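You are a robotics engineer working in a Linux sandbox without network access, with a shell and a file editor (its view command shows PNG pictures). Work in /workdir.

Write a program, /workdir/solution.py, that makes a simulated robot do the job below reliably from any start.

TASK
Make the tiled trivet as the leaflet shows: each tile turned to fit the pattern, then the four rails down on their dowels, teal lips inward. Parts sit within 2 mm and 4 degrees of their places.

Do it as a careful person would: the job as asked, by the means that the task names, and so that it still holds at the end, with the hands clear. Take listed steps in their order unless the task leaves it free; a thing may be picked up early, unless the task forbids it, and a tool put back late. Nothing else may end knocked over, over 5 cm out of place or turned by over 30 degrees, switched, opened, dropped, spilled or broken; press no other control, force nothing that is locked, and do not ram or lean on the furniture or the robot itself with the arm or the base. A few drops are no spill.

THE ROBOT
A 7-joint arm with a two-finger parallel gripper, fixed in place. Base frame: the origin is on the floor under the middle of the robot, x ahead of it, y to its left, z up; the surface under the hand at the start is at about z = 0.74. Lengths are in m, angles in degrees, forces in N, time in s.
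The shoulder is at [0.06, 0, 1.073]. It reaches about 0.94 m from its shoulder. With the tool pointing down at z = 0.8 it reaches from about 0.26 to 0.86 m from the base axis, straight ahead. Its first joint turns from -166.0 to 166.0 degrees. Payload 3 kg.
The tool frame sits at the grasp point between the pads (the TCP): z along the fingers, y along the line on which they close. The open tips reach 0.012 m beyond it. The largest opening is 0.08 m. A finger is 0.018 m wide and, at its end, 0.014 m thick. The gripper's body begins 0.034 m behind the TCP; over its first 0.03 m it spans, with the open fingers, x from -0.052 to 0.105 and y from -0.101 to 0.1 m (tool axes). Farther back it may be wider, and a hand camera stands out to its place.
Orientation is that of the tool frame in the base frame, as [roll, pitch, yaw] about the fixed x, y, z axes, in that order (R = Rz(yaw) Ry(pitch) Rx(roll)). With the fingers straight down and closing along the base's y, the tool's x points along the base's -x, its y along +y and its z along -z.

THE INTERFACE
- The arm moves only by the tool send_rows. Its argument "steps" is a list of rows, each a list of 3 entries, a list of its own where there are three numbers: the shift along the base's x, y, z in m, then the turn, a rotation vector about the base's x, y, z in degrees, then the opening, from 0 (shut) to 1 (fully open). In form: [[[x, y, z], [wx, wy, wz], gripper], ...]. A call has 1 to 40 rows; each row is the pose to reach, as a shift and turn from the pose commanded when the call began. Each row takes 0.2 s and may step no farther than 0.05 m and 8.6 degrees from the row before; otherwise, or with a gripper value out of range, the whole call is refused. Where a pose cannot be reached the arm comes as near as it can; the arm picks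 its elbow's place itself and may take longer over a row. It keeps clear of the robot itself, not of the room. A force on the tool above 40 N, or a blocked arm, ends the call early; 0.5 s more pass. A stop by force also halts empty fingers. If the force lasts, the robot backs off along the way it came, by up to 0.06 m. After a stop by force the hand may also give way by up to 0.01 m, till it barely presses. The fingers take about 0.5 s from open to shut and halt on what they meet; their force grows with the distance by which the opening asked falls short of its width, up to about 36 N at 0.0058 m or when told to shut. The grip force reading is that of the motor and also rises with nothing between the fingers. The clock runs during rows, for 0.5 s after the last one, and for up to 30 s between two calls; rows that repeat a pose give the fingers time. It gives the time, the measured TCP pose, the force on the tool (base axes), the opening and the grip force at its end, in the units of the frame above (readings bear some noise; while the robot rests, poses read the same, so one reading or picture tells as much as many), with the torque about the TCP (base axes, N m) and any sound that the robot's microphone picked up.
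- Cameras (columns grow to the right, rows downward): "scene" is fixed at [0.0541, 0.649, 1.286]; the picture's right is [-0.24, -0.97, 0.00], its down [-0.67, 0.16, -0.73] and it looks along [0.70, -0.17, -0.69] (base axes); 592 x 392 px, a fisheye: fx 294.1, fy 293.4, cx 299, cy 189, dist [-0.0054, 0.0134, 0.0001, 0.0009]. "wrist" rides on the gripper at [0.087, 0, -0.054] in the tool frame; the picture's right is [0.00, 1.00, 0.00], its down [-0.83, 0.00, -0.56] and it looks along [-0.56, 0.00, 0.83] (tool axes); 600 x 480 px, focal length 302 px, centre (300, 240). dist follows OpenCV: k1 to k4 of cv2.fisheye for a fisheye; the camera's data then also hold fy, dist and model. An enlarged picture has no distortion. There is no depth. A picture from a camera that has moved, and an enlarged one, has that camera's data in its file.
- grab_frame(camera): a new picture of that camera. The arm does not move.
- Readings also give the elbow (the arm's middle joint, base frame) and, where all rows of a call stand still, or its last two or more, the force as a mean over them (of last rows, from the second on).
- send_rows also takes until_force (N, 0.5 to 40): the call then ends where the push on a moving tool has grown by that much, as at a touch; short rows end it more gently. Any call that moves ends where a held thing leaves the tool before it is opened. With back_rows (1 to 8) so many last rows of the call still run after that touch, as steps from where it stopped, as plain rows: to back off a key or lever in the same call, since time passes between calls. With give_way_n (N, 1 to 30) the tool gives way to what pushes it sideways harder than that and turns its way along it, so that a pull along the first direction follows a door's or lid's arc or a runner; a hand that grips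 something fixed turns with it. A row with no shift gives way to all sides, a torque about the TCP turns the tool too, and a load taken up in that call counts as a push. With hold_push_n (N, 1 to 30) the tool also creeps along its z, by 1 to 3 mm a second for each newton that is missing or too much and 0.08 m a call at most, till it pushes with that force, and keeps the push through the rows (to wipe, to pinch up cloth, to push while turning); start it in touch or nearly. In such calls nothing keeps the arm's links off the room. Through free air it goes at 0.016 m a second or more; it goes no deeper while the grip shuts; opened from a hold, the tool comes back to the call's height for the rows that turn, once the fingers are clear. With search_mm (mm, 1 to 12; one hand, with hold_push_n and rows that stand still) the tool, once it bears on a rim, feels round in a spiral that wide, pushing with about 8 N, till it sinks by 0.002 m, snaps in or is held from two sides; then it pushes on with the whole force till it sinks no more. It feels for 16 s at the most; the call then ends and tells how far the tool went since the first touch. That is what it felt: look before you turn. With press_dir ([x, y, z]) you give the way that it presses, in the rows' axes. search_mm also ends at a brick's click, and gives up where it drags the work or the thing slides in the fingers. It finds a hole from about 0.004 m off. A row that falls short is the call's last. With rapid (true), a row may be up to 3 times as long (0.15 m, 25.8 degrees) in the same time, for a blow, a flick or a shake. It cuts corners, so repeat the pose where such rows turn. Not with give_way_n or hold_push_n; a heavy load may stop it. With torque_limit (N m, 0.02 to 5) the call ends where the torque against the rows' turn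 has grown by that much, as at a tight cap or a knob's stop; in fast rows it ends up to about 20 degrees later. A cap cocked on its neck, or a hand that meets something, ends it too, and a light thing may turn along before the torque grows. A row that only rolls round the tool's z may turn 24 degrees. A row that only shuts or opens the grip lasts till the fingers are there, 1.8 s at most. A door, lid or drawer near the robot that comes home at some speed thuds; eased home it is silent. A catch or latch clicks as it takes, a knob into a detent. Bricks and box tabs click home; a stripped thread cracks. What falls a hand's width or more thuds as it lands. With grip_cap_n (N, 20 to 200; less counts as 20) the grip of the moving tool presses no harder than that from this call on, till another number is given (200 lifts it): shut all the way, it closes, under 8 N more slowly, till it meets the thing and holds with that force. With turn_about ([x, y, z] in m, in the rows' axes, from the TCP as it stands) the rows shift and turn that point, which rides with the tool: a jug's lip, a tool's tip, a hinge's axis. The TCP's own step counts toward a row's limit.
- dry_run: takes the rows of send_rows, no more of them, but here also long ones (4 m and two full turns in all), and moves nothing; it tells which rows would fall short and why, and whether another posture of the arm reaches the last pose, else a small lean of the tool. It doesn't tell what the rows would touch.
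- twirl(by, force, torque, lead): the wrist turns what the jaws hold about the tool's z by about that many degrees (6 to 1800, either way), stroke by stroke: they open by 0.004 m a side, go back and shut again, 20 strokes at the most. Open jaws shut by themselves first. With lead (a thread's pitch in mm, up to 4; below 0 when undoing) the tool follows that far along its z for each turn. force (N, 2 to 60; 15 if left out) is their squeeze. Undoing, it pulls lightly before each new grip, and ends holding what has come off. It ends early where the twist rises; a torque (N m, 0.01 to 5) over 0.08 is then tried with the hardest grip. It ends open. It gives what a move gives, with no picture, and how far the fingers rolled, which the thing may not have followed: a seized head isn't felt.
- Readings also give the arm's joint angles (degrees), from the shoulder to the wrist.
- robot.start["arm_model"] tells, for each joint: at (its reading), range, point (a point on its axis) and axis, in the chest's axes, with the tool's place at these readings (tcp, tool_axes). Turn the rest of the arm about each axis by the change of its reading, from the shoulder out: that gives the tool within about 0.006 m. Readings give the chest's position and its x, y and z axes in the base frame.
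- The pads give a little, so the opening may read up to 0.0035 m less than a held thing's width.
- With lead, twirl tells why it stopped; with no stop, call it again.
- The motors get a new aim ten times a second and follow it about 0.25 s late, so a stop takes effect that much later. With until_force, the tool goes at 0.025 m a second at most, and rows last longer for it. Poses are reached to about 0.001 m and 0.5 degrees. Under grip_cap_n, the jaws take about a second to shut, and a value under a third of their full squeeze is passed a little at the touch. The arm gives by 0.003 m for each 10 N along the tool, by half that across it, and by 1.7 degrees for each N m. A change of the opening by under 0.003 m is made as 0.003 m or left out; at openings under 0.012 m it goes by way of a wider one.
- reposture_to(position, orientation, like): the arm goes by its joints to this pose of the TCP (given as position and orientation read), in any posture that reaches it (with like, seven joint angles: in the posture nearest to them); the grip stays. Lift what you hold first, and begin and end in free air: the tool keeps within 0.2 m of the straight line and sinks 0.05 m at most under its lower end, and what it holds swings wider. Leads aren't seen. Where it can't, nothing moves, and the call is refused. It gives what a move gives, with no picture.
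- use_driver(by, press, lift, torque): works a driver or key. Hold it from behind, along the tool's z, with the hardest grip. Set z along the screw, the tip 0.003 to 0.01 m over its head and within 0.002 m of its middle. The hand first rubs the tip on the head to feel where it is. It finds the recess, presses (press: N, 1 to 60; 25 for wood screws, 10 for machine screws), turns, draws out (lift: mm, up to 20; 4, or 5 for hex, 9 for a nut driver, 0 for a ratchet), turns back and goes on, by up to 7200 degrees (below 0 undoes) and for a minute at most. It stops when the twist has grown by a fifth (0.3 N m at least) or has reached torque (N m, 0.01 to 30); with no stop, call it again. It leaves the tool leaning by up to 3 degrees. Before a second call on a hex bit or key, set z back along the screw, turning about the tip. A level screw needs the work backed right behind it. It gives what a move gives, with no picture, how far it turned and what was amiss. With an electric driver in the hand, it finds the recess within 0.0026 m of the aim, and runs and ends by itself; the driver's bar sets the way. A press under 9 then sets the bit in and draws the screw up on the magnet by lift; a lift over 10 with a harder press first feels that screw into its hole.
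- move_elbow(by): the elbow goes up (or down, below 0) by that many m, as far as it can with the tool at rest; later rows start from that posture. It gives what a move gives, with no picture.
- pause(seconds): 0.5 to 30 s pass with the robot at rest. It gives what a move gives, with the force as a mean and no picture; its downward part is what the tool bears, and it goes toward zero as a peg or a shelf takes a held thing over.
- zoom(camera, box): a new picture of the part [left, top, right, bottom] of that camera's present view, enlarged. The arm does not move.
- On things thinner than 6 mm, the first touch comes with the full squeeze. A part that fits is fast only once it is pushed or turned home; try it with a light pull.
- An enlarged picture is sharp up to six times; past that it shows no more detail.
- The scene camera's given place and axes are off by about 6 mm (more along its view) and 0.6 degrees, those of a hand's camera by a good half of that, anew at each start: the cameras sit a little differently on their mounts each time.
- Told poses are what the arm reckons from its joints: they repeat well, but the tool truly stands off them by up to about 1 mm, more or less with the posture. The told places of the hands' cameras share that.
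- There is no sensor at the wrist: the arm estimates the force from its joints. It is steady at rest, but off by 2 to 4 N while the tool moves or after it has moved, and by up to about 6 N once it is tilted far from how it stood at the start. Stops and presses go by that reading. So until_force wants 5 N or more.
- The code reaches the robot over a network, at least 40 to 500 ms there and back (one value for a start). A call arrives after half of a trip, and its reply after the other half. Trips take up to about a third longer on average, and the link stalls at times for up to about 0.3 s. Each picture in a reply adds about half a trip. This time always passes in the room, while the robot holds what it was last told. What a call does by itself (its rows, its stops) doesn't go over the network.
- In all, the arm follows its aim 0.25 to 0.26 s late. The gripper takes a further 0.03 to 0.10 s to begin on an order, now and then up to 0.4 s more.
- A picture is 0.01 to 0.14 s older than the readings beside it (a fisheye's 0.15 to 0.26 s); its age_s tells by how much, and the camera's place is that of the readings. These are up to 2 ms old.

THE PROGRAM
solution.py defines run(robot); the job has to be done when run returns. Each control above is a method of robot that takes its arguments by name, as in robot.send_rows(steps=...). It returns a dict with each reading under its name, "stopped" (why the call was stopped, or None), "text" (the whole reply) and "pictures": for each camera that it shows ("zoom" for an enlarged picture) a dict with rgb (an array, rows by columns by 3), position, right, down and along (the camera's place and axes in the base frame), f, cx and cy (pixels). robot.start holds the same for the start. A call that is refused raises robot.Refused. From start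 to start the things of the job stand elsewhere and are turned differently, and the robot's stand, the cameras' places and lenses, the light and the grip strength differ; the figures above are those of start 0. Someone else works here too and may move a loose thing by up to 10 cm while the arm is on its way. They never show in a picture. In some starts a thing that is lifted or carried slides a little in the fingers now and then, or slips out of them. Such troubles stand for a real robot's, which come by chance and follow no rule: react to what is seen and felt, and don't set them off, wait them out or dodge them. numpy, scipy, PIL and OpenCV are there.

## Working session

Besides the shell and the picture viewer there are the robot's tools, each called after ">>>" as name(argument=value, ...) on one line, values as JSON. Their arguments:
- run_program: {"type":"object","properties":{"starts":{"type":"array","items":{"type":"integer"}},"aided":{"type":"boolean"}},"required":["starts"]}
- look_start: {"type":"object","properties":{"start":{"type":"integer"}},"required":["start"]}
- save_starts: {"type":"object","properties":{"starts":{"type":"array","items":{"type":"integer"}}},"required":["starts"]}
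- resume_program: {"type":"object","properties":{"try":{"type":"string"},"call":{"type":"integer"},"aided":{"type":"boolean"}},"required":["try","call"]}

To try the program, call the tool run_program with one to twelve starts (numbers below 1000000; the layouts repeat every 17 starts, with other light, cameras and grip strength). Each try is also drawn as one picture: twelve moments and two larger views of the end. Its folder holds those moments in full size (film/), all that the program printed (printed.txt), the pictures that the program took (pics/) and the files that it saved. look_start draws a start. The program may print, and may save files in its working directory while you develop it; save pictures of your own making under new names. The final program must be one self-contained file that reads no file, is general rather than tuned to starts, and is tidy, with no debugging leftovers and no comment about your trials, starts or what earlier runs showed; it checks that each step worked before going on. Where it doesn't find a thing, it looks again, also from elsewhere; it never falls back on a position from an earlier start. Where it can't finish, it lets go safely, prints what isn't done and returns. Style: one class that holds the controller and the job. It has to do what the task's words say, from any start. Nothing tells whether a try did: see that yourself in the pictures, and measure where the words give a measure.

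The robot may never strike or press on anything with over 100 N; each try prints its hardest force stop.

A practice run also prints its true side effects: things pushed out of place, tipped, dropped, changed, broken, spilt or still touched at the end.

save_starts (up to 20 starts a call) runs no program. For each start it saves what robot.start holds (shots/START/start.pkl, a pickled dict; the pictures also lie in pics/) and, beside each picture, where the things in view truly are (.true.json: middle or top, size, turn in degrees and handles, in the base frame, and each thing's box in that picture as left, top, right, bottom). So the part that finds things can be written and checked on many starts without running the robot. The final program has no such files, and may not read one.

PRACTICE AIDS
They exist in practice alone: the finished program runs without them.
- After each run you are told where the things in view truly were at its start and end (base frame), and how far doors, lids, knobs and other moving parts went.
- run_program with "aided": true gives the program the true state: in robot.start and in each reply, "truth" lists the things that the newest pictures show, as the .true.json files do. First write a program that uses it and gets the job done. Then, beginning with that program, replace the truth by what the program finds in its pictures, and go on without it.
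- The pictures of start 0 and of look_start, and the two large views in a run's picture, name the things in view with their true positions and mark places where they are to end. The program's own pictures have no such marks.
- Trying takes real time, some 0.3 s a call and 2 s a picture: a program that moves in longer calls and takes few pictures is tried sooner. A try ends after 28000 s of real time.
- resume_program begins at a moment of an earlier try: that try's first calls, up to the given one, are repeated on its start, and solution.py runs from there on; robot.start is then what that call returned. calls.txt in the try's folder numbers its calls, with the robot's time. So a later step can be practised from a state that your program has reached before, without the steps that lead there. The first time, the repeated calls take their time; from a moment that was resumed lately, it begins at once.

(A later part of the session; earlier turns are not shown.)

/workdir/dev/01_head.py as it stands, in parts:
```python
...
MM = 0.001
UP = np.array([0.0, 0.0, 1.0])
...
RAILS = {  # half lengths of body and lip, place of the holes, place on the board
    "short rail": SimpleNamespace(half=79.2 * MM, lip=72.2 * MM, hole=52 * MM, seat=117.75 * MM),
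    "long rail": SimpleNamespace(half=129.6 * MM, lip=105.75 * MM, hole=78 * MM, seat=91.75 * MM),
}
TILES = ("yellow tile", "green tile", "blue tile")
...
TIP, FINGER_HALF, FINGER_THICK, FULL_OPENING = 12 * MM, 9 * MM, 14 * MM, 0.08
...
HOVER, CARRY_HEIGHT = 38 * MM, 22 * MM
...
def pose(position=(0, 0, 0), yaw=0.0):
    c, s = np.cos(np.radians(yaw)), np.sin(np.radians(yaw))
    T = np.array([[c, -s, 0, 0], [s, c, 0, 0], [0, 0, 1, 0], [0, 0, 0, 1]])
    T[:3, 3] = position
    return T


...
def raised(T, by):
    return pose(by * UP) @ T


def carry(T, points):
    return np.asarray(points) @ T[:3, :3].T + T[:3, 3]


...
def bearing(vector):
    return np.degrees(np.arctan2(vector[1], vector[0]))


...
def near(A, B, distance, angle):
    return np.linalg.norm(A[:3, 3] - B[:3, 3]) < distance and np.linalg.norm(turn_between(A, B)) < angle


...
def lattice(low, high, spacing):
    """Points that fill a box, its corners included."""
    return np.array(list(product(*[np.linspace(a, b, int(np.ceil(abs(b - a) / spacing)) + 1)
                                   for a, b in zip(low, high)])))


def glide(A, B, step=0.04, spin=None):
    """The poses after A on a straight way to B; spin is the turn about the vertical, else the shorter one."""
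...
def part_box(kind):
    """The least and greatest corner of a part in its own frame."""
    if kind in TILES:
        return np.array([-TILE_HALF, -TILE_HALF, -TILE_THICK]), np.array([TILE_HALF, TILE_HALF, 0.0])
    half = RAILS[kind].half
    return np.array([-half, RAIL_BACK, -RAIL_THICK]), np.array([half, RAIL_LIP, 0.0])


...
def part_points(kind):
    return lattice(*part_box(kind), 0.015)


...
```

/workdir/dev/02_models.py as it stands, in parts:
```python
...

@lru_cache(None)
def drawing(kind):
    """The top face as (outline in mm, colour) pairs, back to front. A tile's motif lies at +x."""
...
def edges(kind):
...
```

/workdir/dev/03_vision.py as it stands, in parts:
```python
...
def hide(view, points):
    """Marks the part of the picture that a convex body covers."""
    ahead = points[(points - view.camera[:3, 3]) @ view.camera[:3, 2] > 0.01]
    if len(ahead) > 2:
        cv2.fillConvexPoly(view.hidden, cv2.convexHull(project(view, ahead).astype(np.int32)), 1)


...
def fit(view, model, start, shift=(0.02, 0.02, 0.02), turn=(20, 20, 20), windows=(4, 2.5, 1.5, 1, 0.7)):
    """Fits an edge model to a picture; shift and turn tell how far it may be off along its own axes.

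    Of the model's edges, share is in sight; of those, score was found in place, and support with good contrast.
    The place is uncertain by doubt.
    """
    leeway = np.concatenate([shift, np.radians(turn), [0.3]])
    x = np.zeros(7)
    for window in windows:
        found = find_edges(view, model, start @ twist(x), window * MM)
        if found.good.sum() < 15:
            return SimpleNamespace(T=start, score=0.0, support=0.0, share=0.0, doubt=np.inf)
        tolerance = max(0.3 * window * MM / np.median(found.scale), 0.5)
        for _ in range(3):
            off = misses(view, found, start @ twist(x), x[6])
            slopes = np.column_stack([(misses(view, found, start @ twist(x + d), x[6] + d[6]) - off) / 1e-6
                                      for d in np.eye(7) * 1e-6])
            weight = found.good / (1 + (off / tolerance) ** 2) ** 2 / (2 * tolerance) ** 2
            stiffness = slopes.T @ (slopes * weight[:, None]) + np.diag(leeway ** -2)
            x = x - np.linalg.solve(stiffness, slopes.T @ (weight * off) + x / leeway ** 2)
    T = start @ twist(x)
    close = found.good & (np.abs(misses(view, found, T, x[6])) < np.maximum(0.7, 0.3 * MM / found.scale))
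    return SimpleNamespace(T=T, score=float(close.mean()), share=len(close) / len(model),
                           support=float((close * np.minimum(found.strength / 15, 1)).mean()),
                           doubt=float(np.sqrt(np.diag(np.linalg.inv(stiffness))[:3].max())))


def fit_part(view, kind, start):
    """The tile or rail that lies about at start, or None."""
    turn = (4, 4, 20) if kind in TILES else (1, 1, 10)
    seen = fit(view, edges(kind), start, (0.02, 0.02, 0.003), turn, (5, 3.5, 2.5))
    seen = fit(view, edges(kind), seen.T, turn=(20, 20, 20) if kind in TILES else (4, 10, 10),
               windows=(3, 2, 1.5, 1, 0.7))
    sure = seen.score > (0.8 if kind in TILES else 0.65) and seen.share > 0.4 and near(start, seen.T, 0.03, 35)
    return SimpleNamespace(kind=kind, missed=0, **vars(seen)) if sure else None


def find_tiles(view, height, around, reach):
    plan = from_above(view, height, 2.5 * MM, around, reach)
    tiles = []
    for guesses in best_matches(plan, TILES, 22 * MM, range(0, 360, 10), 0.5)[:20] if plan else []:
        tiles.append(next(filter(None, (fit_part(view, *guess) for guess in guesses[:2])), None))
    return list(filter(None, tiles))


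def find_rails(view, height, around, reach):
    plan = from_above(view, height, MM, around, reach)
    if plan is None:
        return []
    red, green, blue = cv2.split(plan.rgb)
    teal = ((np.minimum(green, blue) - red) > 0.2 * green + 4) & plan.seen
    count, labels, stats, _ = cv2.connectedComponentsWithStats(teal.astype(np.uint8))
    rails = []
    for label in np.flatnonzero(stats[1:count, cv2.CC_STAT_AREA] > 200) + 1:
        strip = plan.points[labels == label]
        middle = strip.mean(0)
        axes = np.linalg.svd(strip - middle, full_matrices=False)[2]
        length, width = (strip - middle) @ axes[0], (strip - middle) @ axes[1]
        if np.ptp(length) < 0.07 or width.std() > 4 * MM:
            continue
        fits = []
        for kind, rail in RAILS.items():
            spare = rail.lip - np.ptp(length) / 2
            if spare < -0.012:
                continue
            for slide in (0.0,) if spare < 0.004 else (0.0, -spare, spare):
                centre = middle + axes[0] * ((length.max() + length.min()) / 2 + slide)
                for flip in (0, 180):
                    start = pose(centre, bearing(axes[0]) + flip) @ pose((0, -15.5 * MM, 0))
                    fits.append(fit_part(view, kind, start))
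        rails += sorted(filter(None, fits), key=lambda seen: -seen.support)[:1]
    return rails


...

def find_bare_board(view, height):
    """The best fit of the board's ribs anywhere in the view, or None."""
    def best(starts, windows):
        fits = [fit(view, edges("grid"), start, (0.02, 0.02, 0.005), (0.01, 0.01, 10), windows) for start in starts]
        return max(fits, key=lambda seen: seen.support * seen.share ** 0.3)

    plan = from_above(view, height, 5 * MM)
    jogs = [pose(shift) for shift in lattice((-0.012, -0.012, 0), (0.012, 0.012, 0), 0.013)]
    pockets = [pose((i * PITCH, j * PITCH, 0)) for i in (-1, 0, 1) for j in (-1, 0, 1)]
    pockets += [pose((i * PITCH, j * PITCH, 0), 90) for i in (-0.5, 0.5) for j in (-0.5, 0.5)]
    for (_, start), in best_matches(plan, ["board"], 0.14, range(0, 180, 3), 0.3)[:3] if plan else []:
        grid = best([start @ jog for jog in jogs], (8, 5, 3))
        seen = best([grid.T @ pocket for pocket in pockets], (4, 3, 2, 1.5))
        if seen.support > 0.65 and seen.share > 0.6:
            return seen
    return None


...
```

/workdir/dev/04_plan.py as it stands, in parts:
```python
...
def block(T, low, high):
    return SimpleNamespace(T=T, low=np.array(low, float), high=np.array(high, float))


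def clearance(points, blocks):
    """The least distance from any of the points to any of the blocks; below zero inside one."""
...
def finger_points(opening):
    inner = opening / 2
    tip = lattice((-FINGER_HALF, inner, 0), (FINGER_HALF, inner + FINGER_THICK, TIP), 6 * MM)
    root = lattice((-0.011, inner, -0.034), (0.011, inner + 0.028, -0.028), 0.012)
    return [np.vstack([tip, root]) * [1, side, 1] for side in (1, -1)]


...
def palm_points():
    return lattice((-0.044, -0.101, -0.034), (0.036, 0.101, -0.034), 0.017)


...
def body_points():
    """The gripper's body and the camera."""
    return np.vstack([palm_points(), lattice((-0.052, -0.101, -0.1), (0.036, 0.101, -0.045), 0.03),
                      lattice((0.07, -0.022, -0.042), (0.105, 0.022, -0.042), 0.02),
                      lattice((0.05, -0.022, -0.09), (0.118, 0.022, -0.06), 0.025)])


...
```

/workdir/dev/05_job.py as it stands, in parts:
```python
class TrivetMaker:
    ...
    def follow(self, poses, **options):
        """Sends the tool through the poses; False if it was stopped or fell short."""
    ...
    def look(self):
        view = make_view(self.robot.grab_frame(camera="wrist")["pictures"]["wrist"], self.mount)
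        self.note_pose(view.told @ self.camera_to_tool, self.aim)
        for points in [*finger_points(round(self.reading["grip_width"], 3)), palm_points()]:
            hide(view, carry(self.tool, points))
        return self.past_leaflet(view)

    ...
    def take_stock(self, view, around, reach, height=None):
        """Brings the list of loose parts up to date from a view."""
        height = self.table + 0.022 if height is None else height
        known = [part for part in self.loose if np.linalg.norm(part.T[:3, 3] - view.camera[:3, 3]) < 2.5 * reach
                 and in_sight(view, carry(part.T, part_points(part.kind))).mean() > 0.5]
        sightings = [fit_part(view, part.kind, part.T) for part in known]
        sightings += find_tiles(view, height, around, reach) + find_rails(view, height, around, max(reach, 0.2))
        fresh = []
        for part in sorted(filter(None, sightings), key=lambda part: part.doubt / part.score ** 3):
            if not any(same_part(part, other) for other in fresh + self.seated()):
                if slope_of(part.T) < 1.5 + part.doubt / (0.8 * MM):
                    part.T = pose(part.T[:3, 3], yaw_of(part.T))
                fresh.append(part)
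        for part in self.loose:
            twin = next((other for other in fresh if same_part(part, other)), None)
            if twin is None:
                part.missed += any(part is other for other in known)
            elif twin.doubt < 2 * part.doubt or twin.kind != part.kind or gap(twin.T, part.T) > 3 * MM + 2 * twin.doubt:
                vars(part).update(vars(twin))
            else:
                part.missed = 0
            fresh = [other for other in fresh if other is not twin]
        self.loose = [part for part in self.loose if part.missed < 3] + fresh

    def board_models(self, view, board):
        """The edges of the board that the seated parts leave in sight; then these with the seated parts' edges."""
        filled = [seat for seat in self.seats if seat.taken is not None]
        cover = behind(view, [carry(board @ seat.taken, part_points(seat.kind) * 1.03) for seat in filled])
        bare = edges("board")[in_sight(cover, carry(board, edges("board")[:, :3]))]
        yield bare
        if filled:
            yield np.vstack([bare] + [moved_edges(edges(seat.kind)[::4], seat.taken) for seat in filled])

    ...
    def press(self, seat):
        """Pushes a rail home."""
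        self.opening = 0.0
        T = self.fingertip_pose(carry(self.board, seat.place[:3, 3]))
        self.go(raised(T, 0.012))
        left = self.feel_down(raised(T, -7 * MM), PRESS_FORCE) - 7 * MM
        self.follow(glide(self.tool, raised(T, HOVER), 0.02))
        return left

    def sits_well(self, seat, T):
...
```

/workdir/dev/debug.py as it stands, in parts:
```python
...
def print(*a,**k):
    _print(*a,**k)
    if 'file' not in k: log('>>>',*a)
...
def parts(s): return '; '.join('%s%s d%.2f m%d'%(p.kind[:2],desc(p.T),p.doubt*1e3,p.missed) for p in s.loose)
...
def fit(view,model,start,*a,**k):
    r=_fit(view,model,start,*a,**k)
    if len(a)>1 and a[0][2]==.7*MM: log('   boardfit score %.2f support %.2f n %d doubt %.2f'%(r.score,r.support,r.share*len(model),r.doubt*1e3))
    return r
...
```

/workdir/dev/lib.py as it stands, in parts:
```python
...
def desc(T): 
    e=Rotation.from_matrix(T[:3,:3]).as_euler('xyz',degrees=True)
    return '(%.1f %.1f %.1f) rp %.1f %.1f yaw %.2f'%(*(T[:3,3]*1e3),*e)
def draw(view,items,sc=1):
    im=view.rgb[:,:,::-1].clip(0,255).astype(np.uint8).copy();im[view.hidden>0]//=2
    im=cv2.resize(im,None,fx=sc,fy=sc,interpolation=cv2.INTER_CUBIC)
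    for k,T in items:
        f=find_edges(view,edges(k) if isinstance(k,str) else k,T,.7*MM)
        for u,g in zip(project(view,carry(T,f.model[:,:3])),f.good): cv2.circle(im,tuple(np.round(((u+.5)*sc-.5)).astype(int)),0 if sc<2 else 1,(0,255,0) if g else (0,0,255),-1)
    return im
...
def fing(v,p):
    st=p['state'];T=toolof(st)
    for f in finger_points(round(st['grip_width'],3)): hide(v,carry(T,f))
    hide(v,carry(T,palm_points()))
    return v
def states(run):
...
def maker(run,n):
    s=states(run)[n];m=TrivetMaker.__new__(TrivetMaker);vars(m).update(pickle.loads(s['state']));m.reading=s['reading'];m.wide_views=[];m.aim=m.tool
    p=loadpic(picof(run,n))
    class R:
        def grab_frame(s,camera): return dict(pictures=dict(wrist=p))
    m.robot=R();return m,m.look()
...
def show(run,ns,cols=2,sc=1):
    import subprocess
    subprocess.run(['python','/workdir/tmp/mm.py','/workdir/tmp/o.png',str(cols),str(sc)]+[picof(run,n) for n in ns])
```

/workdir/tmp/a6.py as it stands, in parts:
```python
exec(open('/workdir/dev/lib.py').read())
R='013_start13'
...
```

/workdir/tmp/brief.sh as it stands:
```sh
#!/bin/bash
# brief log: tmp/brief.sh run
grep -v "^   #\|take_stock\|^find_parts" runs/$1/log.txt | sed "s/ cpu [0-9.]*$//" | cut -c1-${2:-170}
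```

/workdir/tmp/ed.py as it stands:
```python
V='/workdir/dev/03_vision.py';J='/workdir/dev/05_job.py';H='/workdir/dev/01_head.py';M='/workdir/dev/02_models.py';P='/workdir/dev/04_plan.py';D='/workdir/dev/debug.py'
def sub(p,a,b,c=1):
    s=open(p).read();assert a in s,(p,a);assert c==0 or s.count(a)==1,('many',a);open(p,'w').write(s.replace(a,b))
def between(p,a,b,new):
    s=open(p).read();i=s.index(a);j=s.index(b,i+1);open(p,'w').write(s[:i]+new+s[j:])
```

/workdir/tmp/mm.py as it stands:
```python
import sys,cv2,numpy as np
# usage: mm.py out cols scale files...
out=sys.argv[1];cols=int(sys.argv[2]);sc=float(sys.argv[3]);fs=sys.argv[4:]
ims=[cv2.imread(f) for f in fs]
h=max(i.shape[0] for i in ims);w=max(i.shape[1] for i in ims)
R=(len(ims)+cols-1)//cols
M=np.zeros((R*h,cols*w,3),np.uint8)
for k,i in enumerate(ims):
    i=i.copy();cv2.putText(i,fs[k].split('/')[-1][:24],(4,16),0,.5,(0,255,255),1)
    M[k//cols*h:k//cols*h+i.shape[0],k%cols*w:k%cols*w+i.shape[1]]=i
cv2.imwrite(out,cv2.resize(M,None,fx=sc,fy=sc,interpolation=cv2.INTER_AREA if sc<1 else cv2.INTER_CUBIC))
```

```bash
cd /workdir && tmp/brief.sh 014_start13 | grep "sits_well\|release at" | paste - - | cut -c1-170; grep -n "blue tile: in place" runs/014_start13/log.txt | tail -1; awk 'f{print} /blue tile: in place/{c++; if(c==4) f=1}' runs/014_start13/log.txt | head -100 | cut -c1-250
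```

```text
release at (-0.2 -0.5 2.7 | 0.3 0.3 -0.10)	sits_well (np.True_, '(-0.2 -0.2 0.1 | 0.0 -0.6 -0.15)')
release at (-0.2 0.8 2.4 | 0.1 -0.1 0.11)	sits_well (np.True_, '(-0.4 0.1 0.2 | -0.1 -0.5 0.31)')
release at (-0.7 0.5 1.9 | 0.1 0.1 0.29)	sits_well (np.True_, '(-0.5 0.0 0.6 | 0.1 0.3 0.39)')
release at (0.3 -0.2 2.5 | -0.0 0.2 -0.21)	sits_well (np.True_, '(0.1 0.3 0.7 | -0.1 -0.4 -0.11)')
release at (-0.1 -0.1 2.7 | 0.3 0.1 0.09)	sits_well (np.True_, '(0.0 -0.0 0.6 | -0.1 -0.5 0.30)')
release at (-0.3 0.4 6.3 | -0.0 0.0 0.18)	sits_well (np.True_, '(-0.2 0.5 0.5 | -0.1 0.2 0.01)')
release at (0.1 0.2 2.7 | 0.0 -0.2 0.20)	sits_well (np.True_, '(0.3 -0.3 0.5 | -0.0 -0.3 0.03)')
release at (-0.1 -0.6 5.8 | -0.1 -0.2 -0.15)	sits_well (np.True_, '(0.5 0.4 0.6 | -0.1 -0.4 0.17)')
release at (-0.5 0.1 6.9 | 0.0 0.3 0.21)	sits_well (np.True_, '(0.3 0.3 -0.1 | -0.2 0.0 0.24)')
release at (-0.2 0.0 8.2 | 0.1 0.1 0.12)	sits_well (np.True_, '(0.0 0.2 0.0 | -0.1 0.1 -0.00)')
release at (-0.2 0.5 7.2 | 0.0 0.3 0.46)	sits_well (np.True_, '(-0.0 -0.4 -0.0 | 0.0 -0.3 0.20)')
release at (0.2 -0.4 6.0 | -0.2 0.0 0.04)	sits_well (np.True_, '(-0.0 -0.2 0.9 | -0.2 0.4 0.21)')
release at (0.3 -0.4 3.3 | -0.0 0.3 -0.10)	sits_well (np.True_, '(-0.3 -0.8 1.0 | -0.8 1.2 -0.04)')
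406:>>> blue tile: in place
   #207 t371 send_rows n5 d[-33.6 -73.8  87.1] w[-1.3 20.4  7. ] g0.00  -> [730.5  84.2 910.1] q[ 10  58  -5  50   4 102  -1] F[0.0, 0.9, -0.9] w0.0000  
   #208 grab_frame
   boardfit score 0.86 support 0.73 n 166 doubt 0.23
measure_board (True, '(699.0 80.3 760.1 | 0.0 0.0 90.02)') cpu 0.0
review True cpu 0.7
choose ('short rail', '(649.5 490.8 761.1 | 0.0 0.0 175.13)', 'grip', '(0.0 3.4 7.3 | y180 s0)', 'cost 0.4 swing 0') cpu 0.1
   #209 t375 send_rows n13 d[ -81.2  403.2 -103.5] w[  0.6 -30.  -11.5] g0.48  -> [649.3 487.3 805.7] q[43 60 -5 65  5 56 42] F[-0.5, 1.6, -1.1] w0.0390  
   #210 grab_frame
take_stock (6, ['sh1']) cpu 1.9
>>> short rail: a short rail lies too awkwardly to be gripped
   #211 t378 send_rows n2 d[ 0.2  0.  -0.2] w[0.  0.  0.1] g0.48  -> [649.3 487.1 805.9] q[43 60 -5 65  5 56 42] F[-0.6, 2.0, -0.9] w0.0390  
choose ('short rail', '(639.2 370.1 764.9 | 0.0 0.0 174.98)', 'grip', '(0.0 3.4 7.3 | y180 s0)', 'cost 0.4 swing 0') cpu 0.1
   #212 t380 send_rows n5 d[ -10.6 -120.5    4.4] w[-0.  -0.2 -0.3] g0.48  -> [639.5 366.4 810.7] q[37 44 -5 94  6 43 34] F[-1.7, 3.3, 0.6] w0.0390  
   #213 grab_frame
take_stock (7, ['sh1', 'lo1']) cpu 3.2
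   #214 t385 send_rows n4 d[  0.1   0.3 -28. ] w[-0.  -0.1  0.1] g0.48  -> [639.4 367.4 782.1] q[37 47 -5 93  6 41 34] F[1.1, 2.4, -1.5] w0.0390  
   #215 t387 send_rows n7 d[  0.   -0.2 -11.8] w[-0.  -0.1  0.1] g0.48 {'until_force': 7} -> [639.7 367.2 770.3] q[37 48 -5 92  6 39 34] F[3.0, 1.2, 0.5] w0.0390  
   #216 t388 send_rows n1 d[0. 0. 0.] w[0 0 0] g0.00  -> [639.6 367.2 770. ] q[37 48 -5 92  6 39 34] F[2.9, 1.2, 0.5] w0.0299  
take ('(639.7 370.3 763.1 | 0.0 0.0 175.01)', 'grip', '(-0.1 3.1 6.9 | -179.9 0.3 -0.11)') cpu 3.3
   #217 t390 send_rows n9 d[  59.5 -172.3   33.3] w[-0.  -0.1  5. ] g0.00  -> [699.5 194.5 803.7] q[23 42 -7 99  7 39 13] F[2.0, 2.4, -1.9] w0.0299  
   #218 grab_frame
measure_grip (True, '(0.3 3.4 6.8 | -179.8 0.2 0.04)') cpu 0.1
   boardfit score 0.84 support 0.75 n 19 doubt 20.00
   boardfit score 0.84 support 0.83 n 282 doubt 0.10
measure_board (True, '(700.6 79.5 759.5 | 0.0 0.0 90.17)') cpu 0.0
take_stock (6, ['sh1', 'lo1']) cpu 1.6
   #219 t393 send_rows n2 d[ 0.6 -0.8 -6.3] w[-0.1  0.3  0.4] g0.00  -> [699.2 194.1 797. ] q[23 43 -6 98  7 39 12] F[0.3, 2.5, -1.0] w0.0299  
   #220 grab_frame
measure_grip (True, '(0.3 3.5 6.8 | -180.0 0.2 0.04)') cpu 0.1
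   boardfit score 0.00 support 0.00 n 0 doubt inf
   boardfit score 0.85 support 0.83 n 251 doubt 0.10
measure_board (True, '(700.8 79.8 759.6 | 0.0 0.0 90.16)') cpu 0.0
   #221 t394 send_rows n2 d[0.7 0.5 0.3] w[ 0.  -0.1 -0.1] g0.00  -> [700.2 194.2 798.2] q[23 43 -6 98  7 39 12] F[0.2, 2.5, -1.1] w0.0299  
   #222 t395 send_rows n2 d[-0.   0.2 -0.4] w[-0.  -0.1 -0. ] g0.00  -> [700.1 194.8 797.8] q[23 43 -6 98  7 39 12] F[0.1, 3.4, -0.9] w0.0299  
   #223 t397 send_rows n5 d[ 0.  -0.1 -6.7] w[-0.  -0.1 -0. ] g0.00 {'until_force': 7} -> [700.  194.8 790.8] q[23 43 -6 98  7 38 13] F[1.8, 2.6, 0.1] w0.0299  
   #224 t399 send_rows n5 d[ 0.1 -0.7 -7.5] w[ 0.   0.2 -0. ] g0.00 {'until_force': 7} -> [699.8 194.4 784.1] q[23 44 -6 98  7 38 13] F[3.1, 4.4, 1.5] w0.0299  
release at (0.3 -0.4 3.3 | -0.0 0.3 -0.10)
   #225 t400 send_rows n1 d[0. 0. 0.] w[0 0 0] g0.47  -> [700.  193.7 783.6] q[23 44 -6 98  7 38 13] F[2.1, 2.7, -0.9] w0.0380  
   #226 t401 send_rows n3 d[ 0.2  0.1 37.7] w[-0.   0.2  0.1] g0.47  -> [699.9 194.4 821. ] q[23 40 -6 99  6 42 13] F[1.4, 3.0, -0.1] w0.0380  
   #227 t402 send_rows n3 d[  0.4   3.3 -23.1] w[-0.   0.  -0.1] g0.00  -> [700.5 197.1 797.7] q[23 43 -6 98  7 40 13] F[-1.8, 1.5, -1.2] w0.0000  
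   #228 t405 send_rows n11 d[ -0.    0.2 -18.8] w[-0.  -0.1 -0. ] g0.00 {'until_force': 15} -> [701.1 197.7 786.2] q[22 44 -6 97  7 39 13] F[1.5, 2.7, 0.7] w0.0000 stopped in row 11: the force on the tool changed by as much as was asked; the commande
   #229 t406 send_rows n3 d[-0.7 -0.2 37.9] w[-0.1 -0.1 -0. ] g0.00  -> [700.6 197.  824.1] q[23 40 -6 98  6 42 13] F[0.8, 1.3, -2.8] w0.0000  
press 0.00011173734859826808 cpu 0.1
   #230 grab_frame
   boardfit score 0.93 support 0.85 n 30 doubt 20.00
   boardfit score 0.86 support 0.86 n 394 doubt 0.09
measure_board (True, '(700.4 79.8 759.5 | 0.0 0.0 90.14)') cpu 0.1
sits_well (np.True_, '(-0.3 -0.8 1.0 | -0.8 1.2 -0.04)') cpu 0.0
>>> short rail: in place
choose ('short rail', '(604.4 315.9 762.5 | 0.0 0.0 174.09)', 'grip', '(-25.0 3.4 7.3 | y180 s0)', 'cost 2.2 swing 0') cpu 0.1
   #231 t408 send_rows n5 d[-71.8 112.9 -16.2] w[-0.1 -0.1 -6. ] g0.48  -> [628.4 310.5 808.4] q[ 35  38  -6 104   6  38  31] F[1.2, 2.4, -1.7] w0.0390  
   #232 grab_frame
take_stock (6, ['sh2', 'lo1']) cpu 2.4
   #233 t412 send_rows n6 d[0.  0.1 0.1] w[-0.1 -0.1 35. ] g0.48  -> [628.9 310.2 808.2] q[ 28  38   1 105  -1  37   0] F[0.7, 1.1, -1.4] w0.0390  
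   #234 grab_frame
take_stock (7, ['lo1']) cpu 3.0
   #235 t417 send_rows n6 d[-20.6   0.   -0.9] w[  0.1   0.5 -34.2] g0.48  -> [608.5 310.5 806.8] q[ 34  36  -5 108   6  36  31] F[1.0, 1.7, 0.1] w0.0390  
   #236 grab_frame
take_stock (7, ['sh2', 'lo2']) cpu 1.9
   #237 t421 send_rows n6 d[ 0.2 -0.1 -0.2] w[ 0.   0.1 35. ] g0.48  -> [608.6 310.3 806.7] q[ 28  36   2 108  -2  36   1] F[1.3, 1.1, -1.4] w0.0390  
   #238 grab_frame
take_stock (7, ['lo2']) cpu 3.0
   #239 t426 send_rows n6 d[-0.1 -0.4  1.3] w[  0.1  -0.4 -35. ] g0.48  -> [608.2 310.2 808.2] q[ 34  36  -5 109   5  36  31] F[-0.2, 2.4, -0.9] w0.0390  
   #240 grab_frame
take_stock (6, ['sh2']) cpu 2.0
   #241 t430 send_rows n6 d[ 0.1 -0.1  0.1] w[-0.  0. 35.] g0.48  -> [608.6 310.1 808.4] q[ 28  36   2 109  -2  36   1] F[0.7, 3.2, -1.5] w0.0390  
   #242 grab_frame
take_stock (6, []) cpu 3.1
   #243 t435 send_rows n6 d[ 0.   0.2 -0.8] w[  0.1   0.  -34.9] g0.48  -> [608.6 309.8 807.5] q[ 35  36  -6 109   6  35  30] F[0.1, 2.1, -1.8] w0.0390  
   #244 grab_frame
take_stock (6, ['sh2', 'sh1']) cpu 2.2
   #245 t439 send_rows n6 d[ 0.2 -0.  -0.1] w[ 0.1  0.  35. ] g0.48  -> [608.3 309.8 807.6] q[ 29  36   1 109  -1  35   0] F[1.0, 2.4, -1.6] w0.0390  
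   #246 grab_frame
take_stock (6, []) cpu 3.3
>>> short rail: a short rail doesn't lie still
   #247 t444 send_rows n2 d[0.1 0.  0.1] w[-0. -0. -0.] g0.48  -> [608.3 309.8 807.6] q[ 29  36   1 109  -1  35   0] F[0.9, 2.4, -1.6] w0.0390  
choose ('short rail', '(609.2 313.5 762.4 | 0.0 0.0 174.76)', 'grip', '(0.0 3.4 7.3 | y180 s0)', 'cost 0.6 swing 0') cpu 0.1
   #248 t446 send_rows n6 d[0.3 0.2 0.1] w[ -0.    0.1 -34.9] g0.48  -> [609.  309.9 807.7] q[ 35  36  -6 109   6  35  31] F[1.6, 4.4, -0.5] w0.0390  
   #249 grab_frame
take_stock (6, ['sh2', 'sh1']) cpu 1.9
   #250 t449 send_rows n6 d[ 0.2 -0.1 -0. ] w[ 0.  -0.  35.1] g0.48  -> [609.1 310.1 807.7] q[ 28  36   2 108  -1  36   0] F[0.7, 2.1, -2.2] w0.0390  
   #251 grab_frame
take_stock (6, []) cpu 3.7
   #252 t455 send_rows n6 d[-0.7  0.  -0.3] w[ -0.1  -0.1 -35.4] g0.48  -> [608.7 309.8 807.4] q[ 34  36  -5 109   6  35  31] F[0.3, 1.6, -0.4] w0.0390  
   #253 grab_frame
take_stock (6, ['sh2', 'sh1']) cpu 2.3
   #254 t459 send_rows n6 d[ 0.1 -0.1 -0.1] w[ 0.1  0.1 35. ] g0.48  -> [608.7 310.  807.4] q[ 28  36   2 108  -2  36   1] F[0.2, 3.2, -0.9] w0.0390  
   #255 grab_frame
take_stock (6, []) cpu 3.0
   #256 t464 send_rows n6 d[-0.3  0.1  0.2] w[ -0.2  -0.1 -35. ] g0.48  -> [608.3 309.6 807.3] q[ 34  36  -5 109   5  35  32] F[0.5, 5.0, -0.4] w0.0390  
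   #257 grab_frame
take_stock (6, ['sh2', 'sh1']) cpu 1.9
   #258 t468 send_rows n6 d[ 0.1 -0.1 -0.1] w[ 0.1 -0.1 35. ] g0.48  -> [608.3 309.7 807.2] q[ 29  36   1 109   0  35   0] F[2.3, 3.0, -1.7] w0.0390  
   #259 grab_frame
take_stock (6, []) cpu 2.8
   #260 t473 send_rows n6 d[0.1 0.2 0.8] w[ -0.2   0.2 -35. ] g0.48  -> [608.8 309.5 808.1] q[ 35  36  -6 109   6  36  31] F[0.0, 2.9, -1.3] w0.0390  
   #261 grab_frame
take_stock (6, ['sh2', 'sh1']) cpu 1.8
   #262 t477 send_rows n6 d[ 0.2 -0.1  0. ] w[-0.  -0.1 35. ] g0.48  -> [608.5 309.8 807.9] q[ 29  36   1 109  -1  35   1] F[-0.2, 1.5, -0.7] w0.0390  
   #263 grab_frame
```

```bash
cd /workdir && cat > tmp/a7.py <<'E'
exec(open('/workdir/dev/lib.py').read())
R=sys.argv[1];ims=[]
for n in map(int,sys.argv[2:]):
    m,v=maker(R,n)
    print(n,'known:',[(p.kind,desc(p.T),round(p.doubt*1e3,1)) for p in m.loose if p.kind in RAILS])
    t=time.time();rs=find_rails(v,m.table+.022,None,.3)
    for r in rs: print('    ',r.kind,desc(r.T),'sc %.2f sup %.2f share %.2f doubt %.1f'%(r.score,r.support,r.share,r.doubt*1e3))
    im=draw(v,[(r.kind,r.T) for r in rs],2);cv2.putText(im,str(n),(10,40),0,1.2,(0,255,255),2);ims.append(cv2.resize(im,(750,600),interpolation=cv2.INTER_AREA))
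ims+=[ims[0]*0]*(len(ims)%2)
cv2.imwrite('tmp/o.png',np.vstack([np.hstack(ims[i:i+2]) for i in range(0,len(ims),2)]))
E
python tmp/a7.py 014_start13 25 210 213 218 230 232
```

```text
25 known: [('short rail', '(654.2 493.3 752.5) rp 0.0 0.0 yaw 174.43', 10.6), ('long rail', '(645.3 430.8 758.8) rp 0.0 0.0 yaw 174.69', 9.1), ('long rail', '(634.4 310.6 760.1) rp 0.0 0.0 yaw 175.01', 7.5), ('short rail', '(642.2 371.3 755.6) rp 0.0 0.0 yaw 174.80', 9.7)]
     long rail (634.0 310.4 762.1) rp 0.4 0.5 yaw 175.03 sc 0.89 sup 0.87 share 0.70 doubt 0.8
     short rail (639.2 370.1 764.9) rp 0.8 -1.0 yaw 174.97 sc 0.88 sup 0.80 share 1.00 doubt 1.5
     long rail (644.7 429.7 764.5) rp 2.1 -0.9 yaw 175.20 sc 0.98 sup 0.90 share 0.93 doubt 0.8
     short rail (649.5 490.8 761.1) rp 1.1 -0.5 yaw 175.12 sc 0.94 sup 0.90 share 0.69 doubt 4.3
210 known: [('short rail', '(649.5 490.8 761.1) rp 0.0 0.0 yaw 175.13', 4.3), ('long rail', '(644.7 429.7 764.5) rp 0.0 0.0 yaw 175.21', 0.8), ('long rail', '(634.0 310.4 762.1) rp 0.0 0.0 yaw 175.03', 0.8), ('short rail', '(639.2 370.1 764.9) rp 0.0 0.0 yaw 174.98', 1.5), ('short rail', '(604.4 315.9 762.5) rp 0.0 0.0 yaw 174.09', 6.9)]
     long rail (654.8 420.6 752.4) rp -1.4 -1.1 yaw 174.47 sc 0.72 sup 0.71 share 0.41 doubt 6.5
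     long rail (626.0 459.9 758.8) rp -5.1 0.3 yaw -5.02 sc 0.80 sup 0.74 share 0.55 doubt 1.6
213 known: [('short rail', '(650.9 489.7 763.0) rp 0.0 0.0 yaw 175.00', 0.2), ('long rail', '(644.7 429.7 764.5) rp 0.0 0.0 yaw 175.21', 0.8), ('long rail', '(634.0 310.4 762.1) rp 0.0 0.0 yaw 175.03', 0.8), ('short rail', '(639.2 370.1 764.9) rp 0.0 0.0 yaw 174.98', 1.5), ('short rail', '(604.4 315.9 762.5) rp 0.0 0.0 yaw 174.09', 6.9), ('long rail', '(626.1 459.9 758.8) rp -5.3 0.3 yaw -5.02', 1.5)]
     long rail (643.3 301.0 751.4) rp -1.1 -1.6 yaw 174.16 sc 0.72 sup 0.72 share 0.42 doubt 20.0
     short rail (639.7 370.3 763.1) rp 0.4 0.0 yaw 175.01 sc 0.74 sup 0.66 share 0.96 doubt 0.3
     short rail (619.0 433.6 762.0) rp -1.3 0.1 yaw 174.75 sc 0.73 sup 0.62 share 0.82 doubt 0.9
     short rail (652.3 491.7 762.0) rp 0.0 -0.2 yaw 174.80 sc 0.95 sup 0.95 share 0.59 doubt 2.3
218 known: [('short rail', '(650.9 489.7 763.0) rp 0.0 0.0 yaw 175.00', 0.2), ('long rail', '(644.7 429.7 764.5) rp 0.0 0.0 yaw 175.21', 0.8), ('long rail', '(634.0 310.4 762.1) rp 0.0 0.0 yaw 175.03', 0.8), ('short rail', '(604.4 315.9 762.5) rp 0.0 0.0 yaw 174.09', 6.9), ('long rail', '(626.1 459.9 758.8) rp -5.3 0.3 yaw -5.02', 1.5), ('long rail', '(613.6 434.8 760.8) rp 0.0 0.0 yaw 174.55', 4.4)]
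230 known: [('short rail', '(650.9 489.7 763.0) rp 0.0 0.0 yaw 175.00', 0.2), ('long rail', '(644.7 429.7 764.5) rp 0.0 0.0 yaw 175.21', 0.8), ('long rail', '(634.0 310.4 762.1) rp 0.0 0.0 yaw 175.03', 0.8), ('short rail', '(604.4 315.9 762.5) rp 0.0 0.0 yaw 174.09', 6.9), ('long rail', '(626.1 459.9 758.8) rp -5.3 0.3 yaw -5.02', 1.5), ('long rail', '(613.6 434.8 760.8) rp 0.0 0.0 yaw 174.55', 4.4)]
     long rail (634.9 311.1 763.4) rp 0.3 -0.2 yaw 174.85 sc 0.91 sup 0.91 share 0.49 doubt 1.5
232 known: [('short rail', '(650.9 489.7 763.0) rp 0.0 0.0 yaw 175.00', 0.2), ('long rail', '(644.7 429.7 764.5) rp 0.0 0.0 yaw 175.21', 0.8), ('long rail', '(634.0 310.4 762.1) rp 0.0 0.0 yaw 175.03', 0.8), ('short rail', '(604.4 315.9 762.5) rp 0.0 0.0 yaw 174.09', 6.9), ('long rail', '(626.1 459.9 758.8) rp -5.3 0.3 yaw -5.02', 1.5), ('long rail', '(613.6 434.8 760.8) rp 0.0 0.0 yaw 174.55', 4.4)]
     long rail (634.8 310.9 763.0) rp 0.7 -0.1 yaw 175.04 sc 0.73 sup 0.63 share 0.90 doubt 0.2
     long rail (652.8 435.7 758.6) rp -1.9 0.2 yaw 174.41 sc 1.00 sup 1.00 share 0.53 doubt 5.4
```

View /workdir/tmp/o.png

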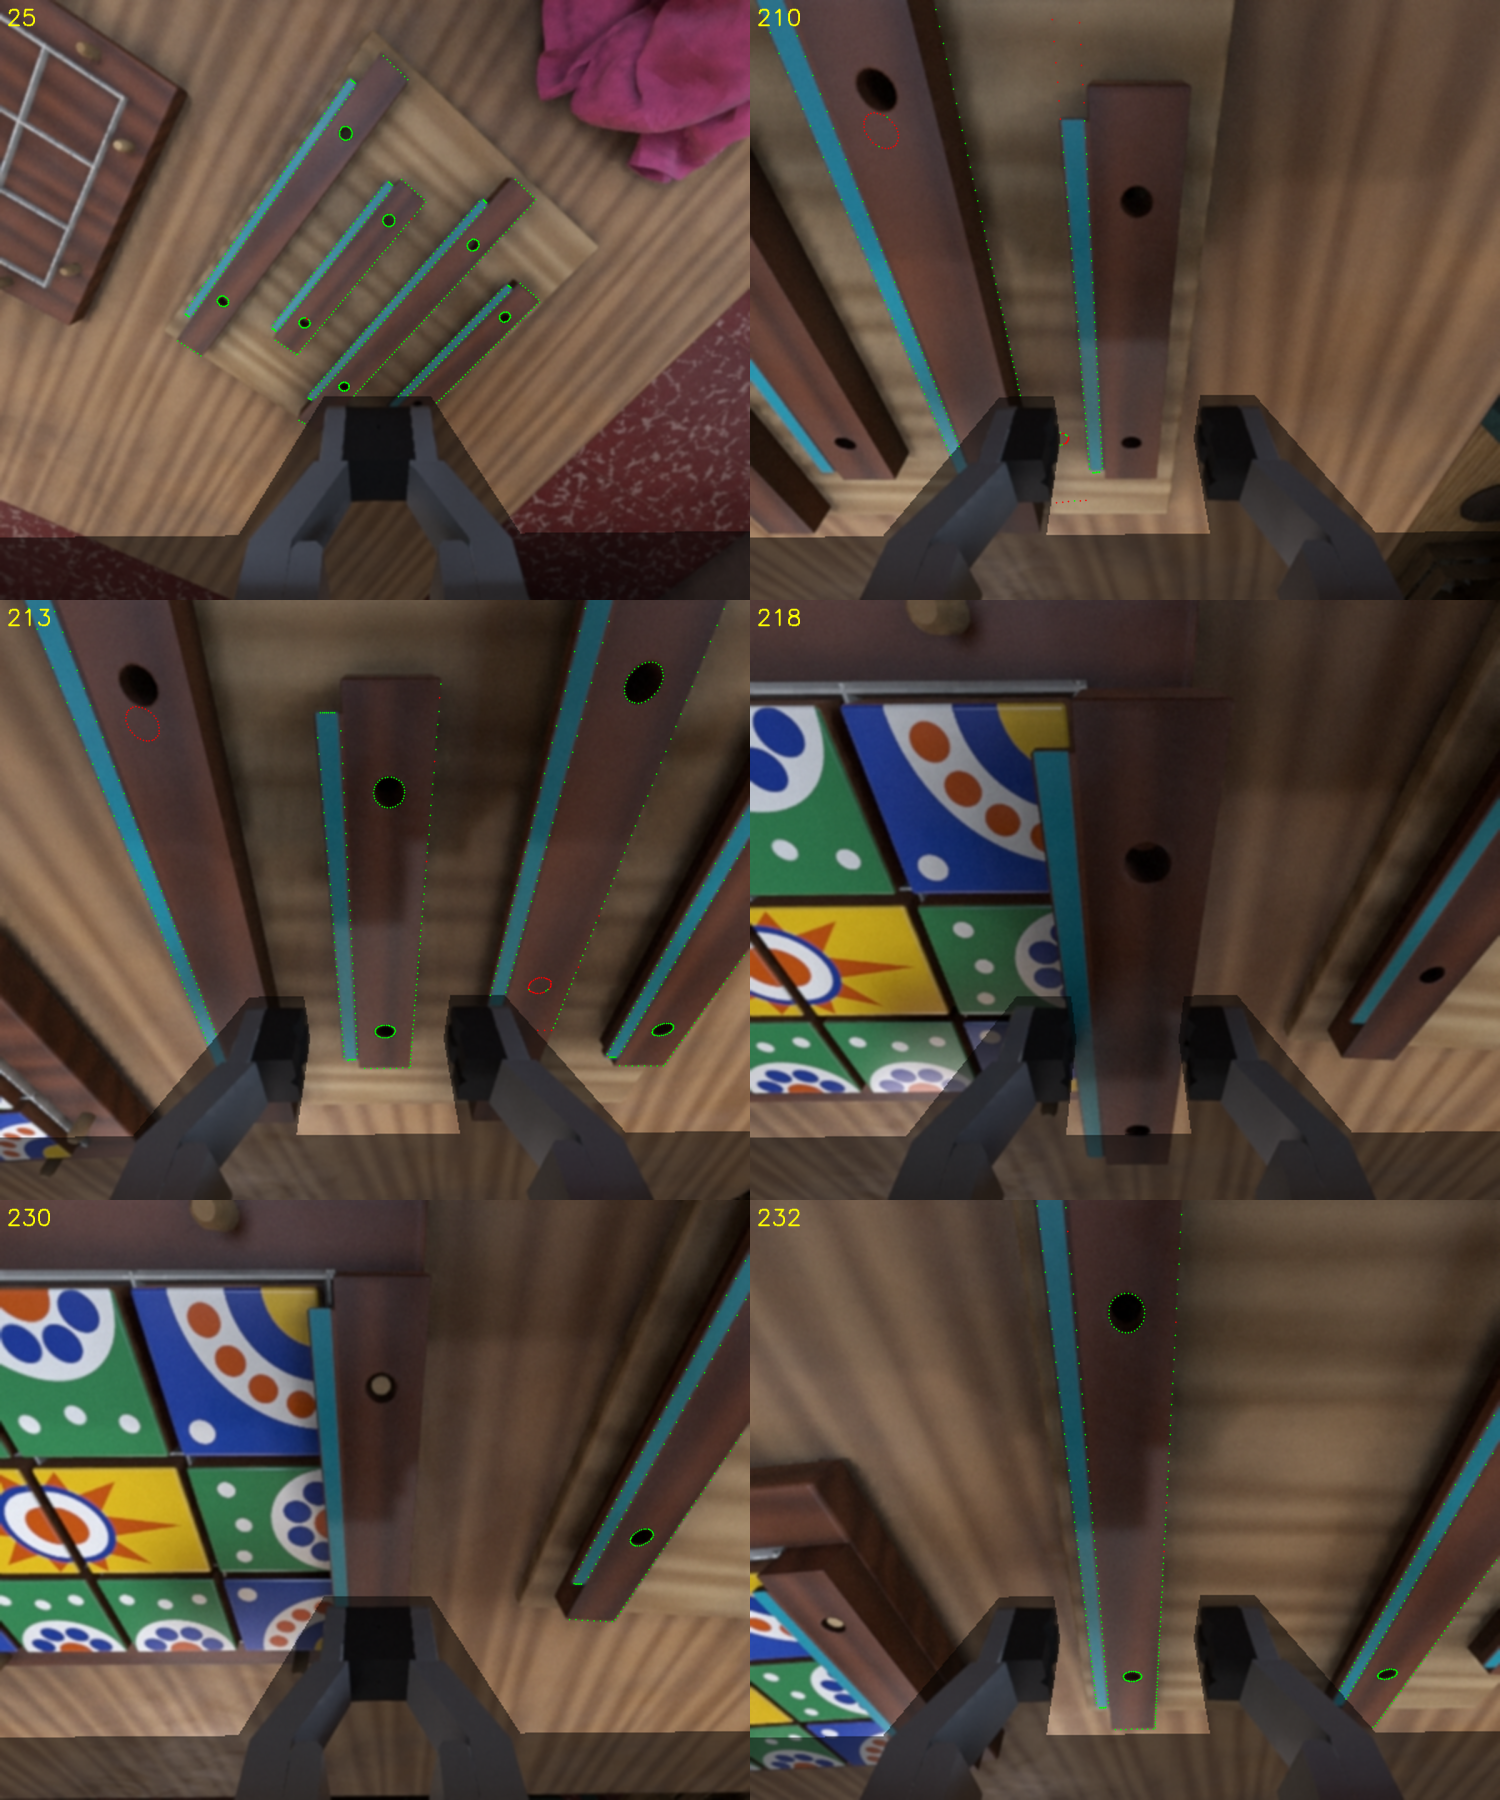

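```bash
cd /workdir && python - <<'E'
exec(open('tmp/ed.py').read())
sub(V,'''            return SimpleNamespace(T=start, score=0.0, support=0.0, share=0.0, doubt=np.inf)''','''            return SimpleNamespace(T=start, score=0.0, support=0.0, share=0.0, doubt=np.inf)''')
sub(V,'''    return SimpleNamespace(T=T, score=float(close.mean()), share=len(close) / len(model),
''','''    return SimpleNamespace(T=T, score=float(close.mean()), share=len(close) / len(model),
                           samples=found.model[:, :2], close=close,
''')
between(V,'def fit_part','def find_tiles','''def fit_part(view, kind, start, holes=1):
    """The tile or rail that lies about at start, or None. A rail has to show so many of its holes."""
    turn = (4, 4, 20) if kind in TILES else (1, 1, 10)
    seen = fit(view, edges(kind), start, (0.02, 0.02, 0.003), turn, (5, 3.5, 2.5))
    seen = fit(view, edges(kind), seen.T, turn=(20, 20, 20) if kind in TILES else (4, 10, 10),
               windows=(3, 2, 1.5, 1, 0.7))
    if seen.score < (0.8 if kind in TILES else 0.6) or seen.share < 0.4 or not near(start, seen.T, 0.03, 35):
        return None
    if kind in RAILS:
        rims = [seen.close[np.linalg.norm(seen.samples - (side * RAILS[kind].hole, 0), axis=1) < 6 * MM]
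                for side in (-1, 1)]
        rates = [rim.mean() for rim in rims if len(rim) > 20]
        if len(rates) < holes or max(rates) < 0.6 or min(rates) < (0.5 if holes == 2 else 0.3):
            return None
    return SimpleNamespace(kind=kind, T=seen.T, score=seen.score, doubt=seen.doubt, missed=0)


''')
between(V,'        if np.ptp(length) < 0.07','def find_bare_board','''        if np.ptp(length) < 0.1 or width.std() > 4 * MM:
            continue
        fits = []
        for kind, rail in RAILS.items():
            spare = rail.lip - np.ptp(length) / 2
            for slide in () if abs(spare) > 0.03 else (0.0,) if abs(spare) < 0.003 else (0.0, -spare, spare):
                centre = middle + axes[0] * ((length.max() + length.min()) / 2 + slide)
                for flip in (0, 180):
                    start = pose(centre, bearing(axes[0]) + flip) @ pose((0, -15.5 * MM, 0))
                    fits.append(fit_part(view, kind, start, holes=2))
        rails += sorted(filter(None, fits), key=lambda seen: -seen.score)[:1]
    return rails


def same_part(one, other):
    """Whether two sightings lie too close together to be of two parts."""
    doubt = max(one.doubt, other.doubt)
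    if one.kind == other.kind and near(one.T, other.T, 3 * MM + 3 * doubt, 6):
        return True
    low, high = part_box(other.kind)
    core = part_points(one.kind) * [0.6, 0.6, 0] + part_box(one.kind)[0][2] / 2 * UP
    return clearance(carry(one.T, core), [block(other.T, low - doubt * UP, high + doubt * UP)]) < 0


''')
between(J,'        for part in self.loose:\n            twin','    def board_models','''        old, new = [], fresh
        for part in self.loose:
            twin = next((other for other in fresh if same_part(part, other)), None)
            if twin is None:
                part.missed += any(part is other for other in known)
            elif not any(twin is other for other in new):
                continue
            elif twin.doubt < 2 * part.doubt or not near(twin.T, part.T, 2 * MM + 2 * twin.doubt, 4):
                vars(part).update(vars(twin))
            else:
                part.missed = 0
            old.append(part)
            new = [other for other in new if other is not twin]
        self.loose = [part for part in old if part.missed < 3] + new

''')
sub(J,"for points in [*finger_points(round(self.reading[\"grip_width\"], 3)), palm_points()]:","for points in finger_points(round(self.reading[\"grip_width\"], 3)):")
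between(P,'@lru_cache(None)\ndef palm_points','@lru_cache(None)\ndef body_points','')
sub(P,'''np.vstack([palm_points(), lattice((-0.052''','''np.vstack([lattice((-0.044, -0.101, -0.034), (0.036, 0.101, -0.034), 0.017),
                      lattice((-0.052''')
sub(J,'''        self.follow(glide(self.tool, raised(T, HOVER), 0.02))
        return left
''','''        self.opening = FULL_OPENING / 2
        self.follow(glide(self.tool, raised(T, HOVER), 0.02))
        return left
''')
s=open('dev/lib.py').read().replace("    hide(v,carry(T,palm_points()))\n","");open('dev/lib.py','w').write(s)
sub('tmp/a7.py',"'sc %.2f sup %.2f share %.2f doubt %.1f'%(r.score,r.support,r.share,r.doubt*1e3)","'sc %.2f doubt %.1f'%(r.score,r.doubt*1e3)")
E
python tmp/a7.py 014_start13 3 5 7 25 210 213 218 230 232 234| grep -v known
```

```text
     long rail (633.2 310.3 759.9) rp 1.7 0.7 yaw 174.95 sc 0.99 doubt 8.0
     long rail (636.6 311.1 760.9) rp 0.7 0.5 yaw 175.19 sc 0.98 doubt 7.5
     short rail (644.3 371.9 756.3) rp 1.2 0.9 yaw 174.97 sc 0.99 doubt 9.7
     long rail (647.2 431.5 759.3) rp 1.4 0.9 yaw 174.85 sc 1.00 doubt 9.1
     short rail (655.9 494.0 753.2) rp 1.3 1.2 yaw 174.60 sc 1.00 doubt 10.6
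     long rail (634.0 310.4 762.1) rp 0.4 0.5 yaw 175.03 sc 0.89 doubt 0.8
     short rail (639.2 370.1 764.9) rp 0.8 -1.0 yaw 174.97 sc 0.88 doubt 1.5
     long rail (644.7 429.7 764.5) rp 2.1 -0.9 yaw 175.20 sc 0.98 doubt 0.8
     short rail (650.9 489.7 763.0) rp -0.2 -0.0 yaw 175.00 sc 0.74 doubt 0.2
     short rail (639.7 370.3 763.1) rp 0.4 0.0 yaw 175.01 sc 0.74 doubt 0.3
     long rail (634.8 310.9 763.0) rp 0.7 -0.1 yaw 175.04 sc 0.73 doubt 0.2
```

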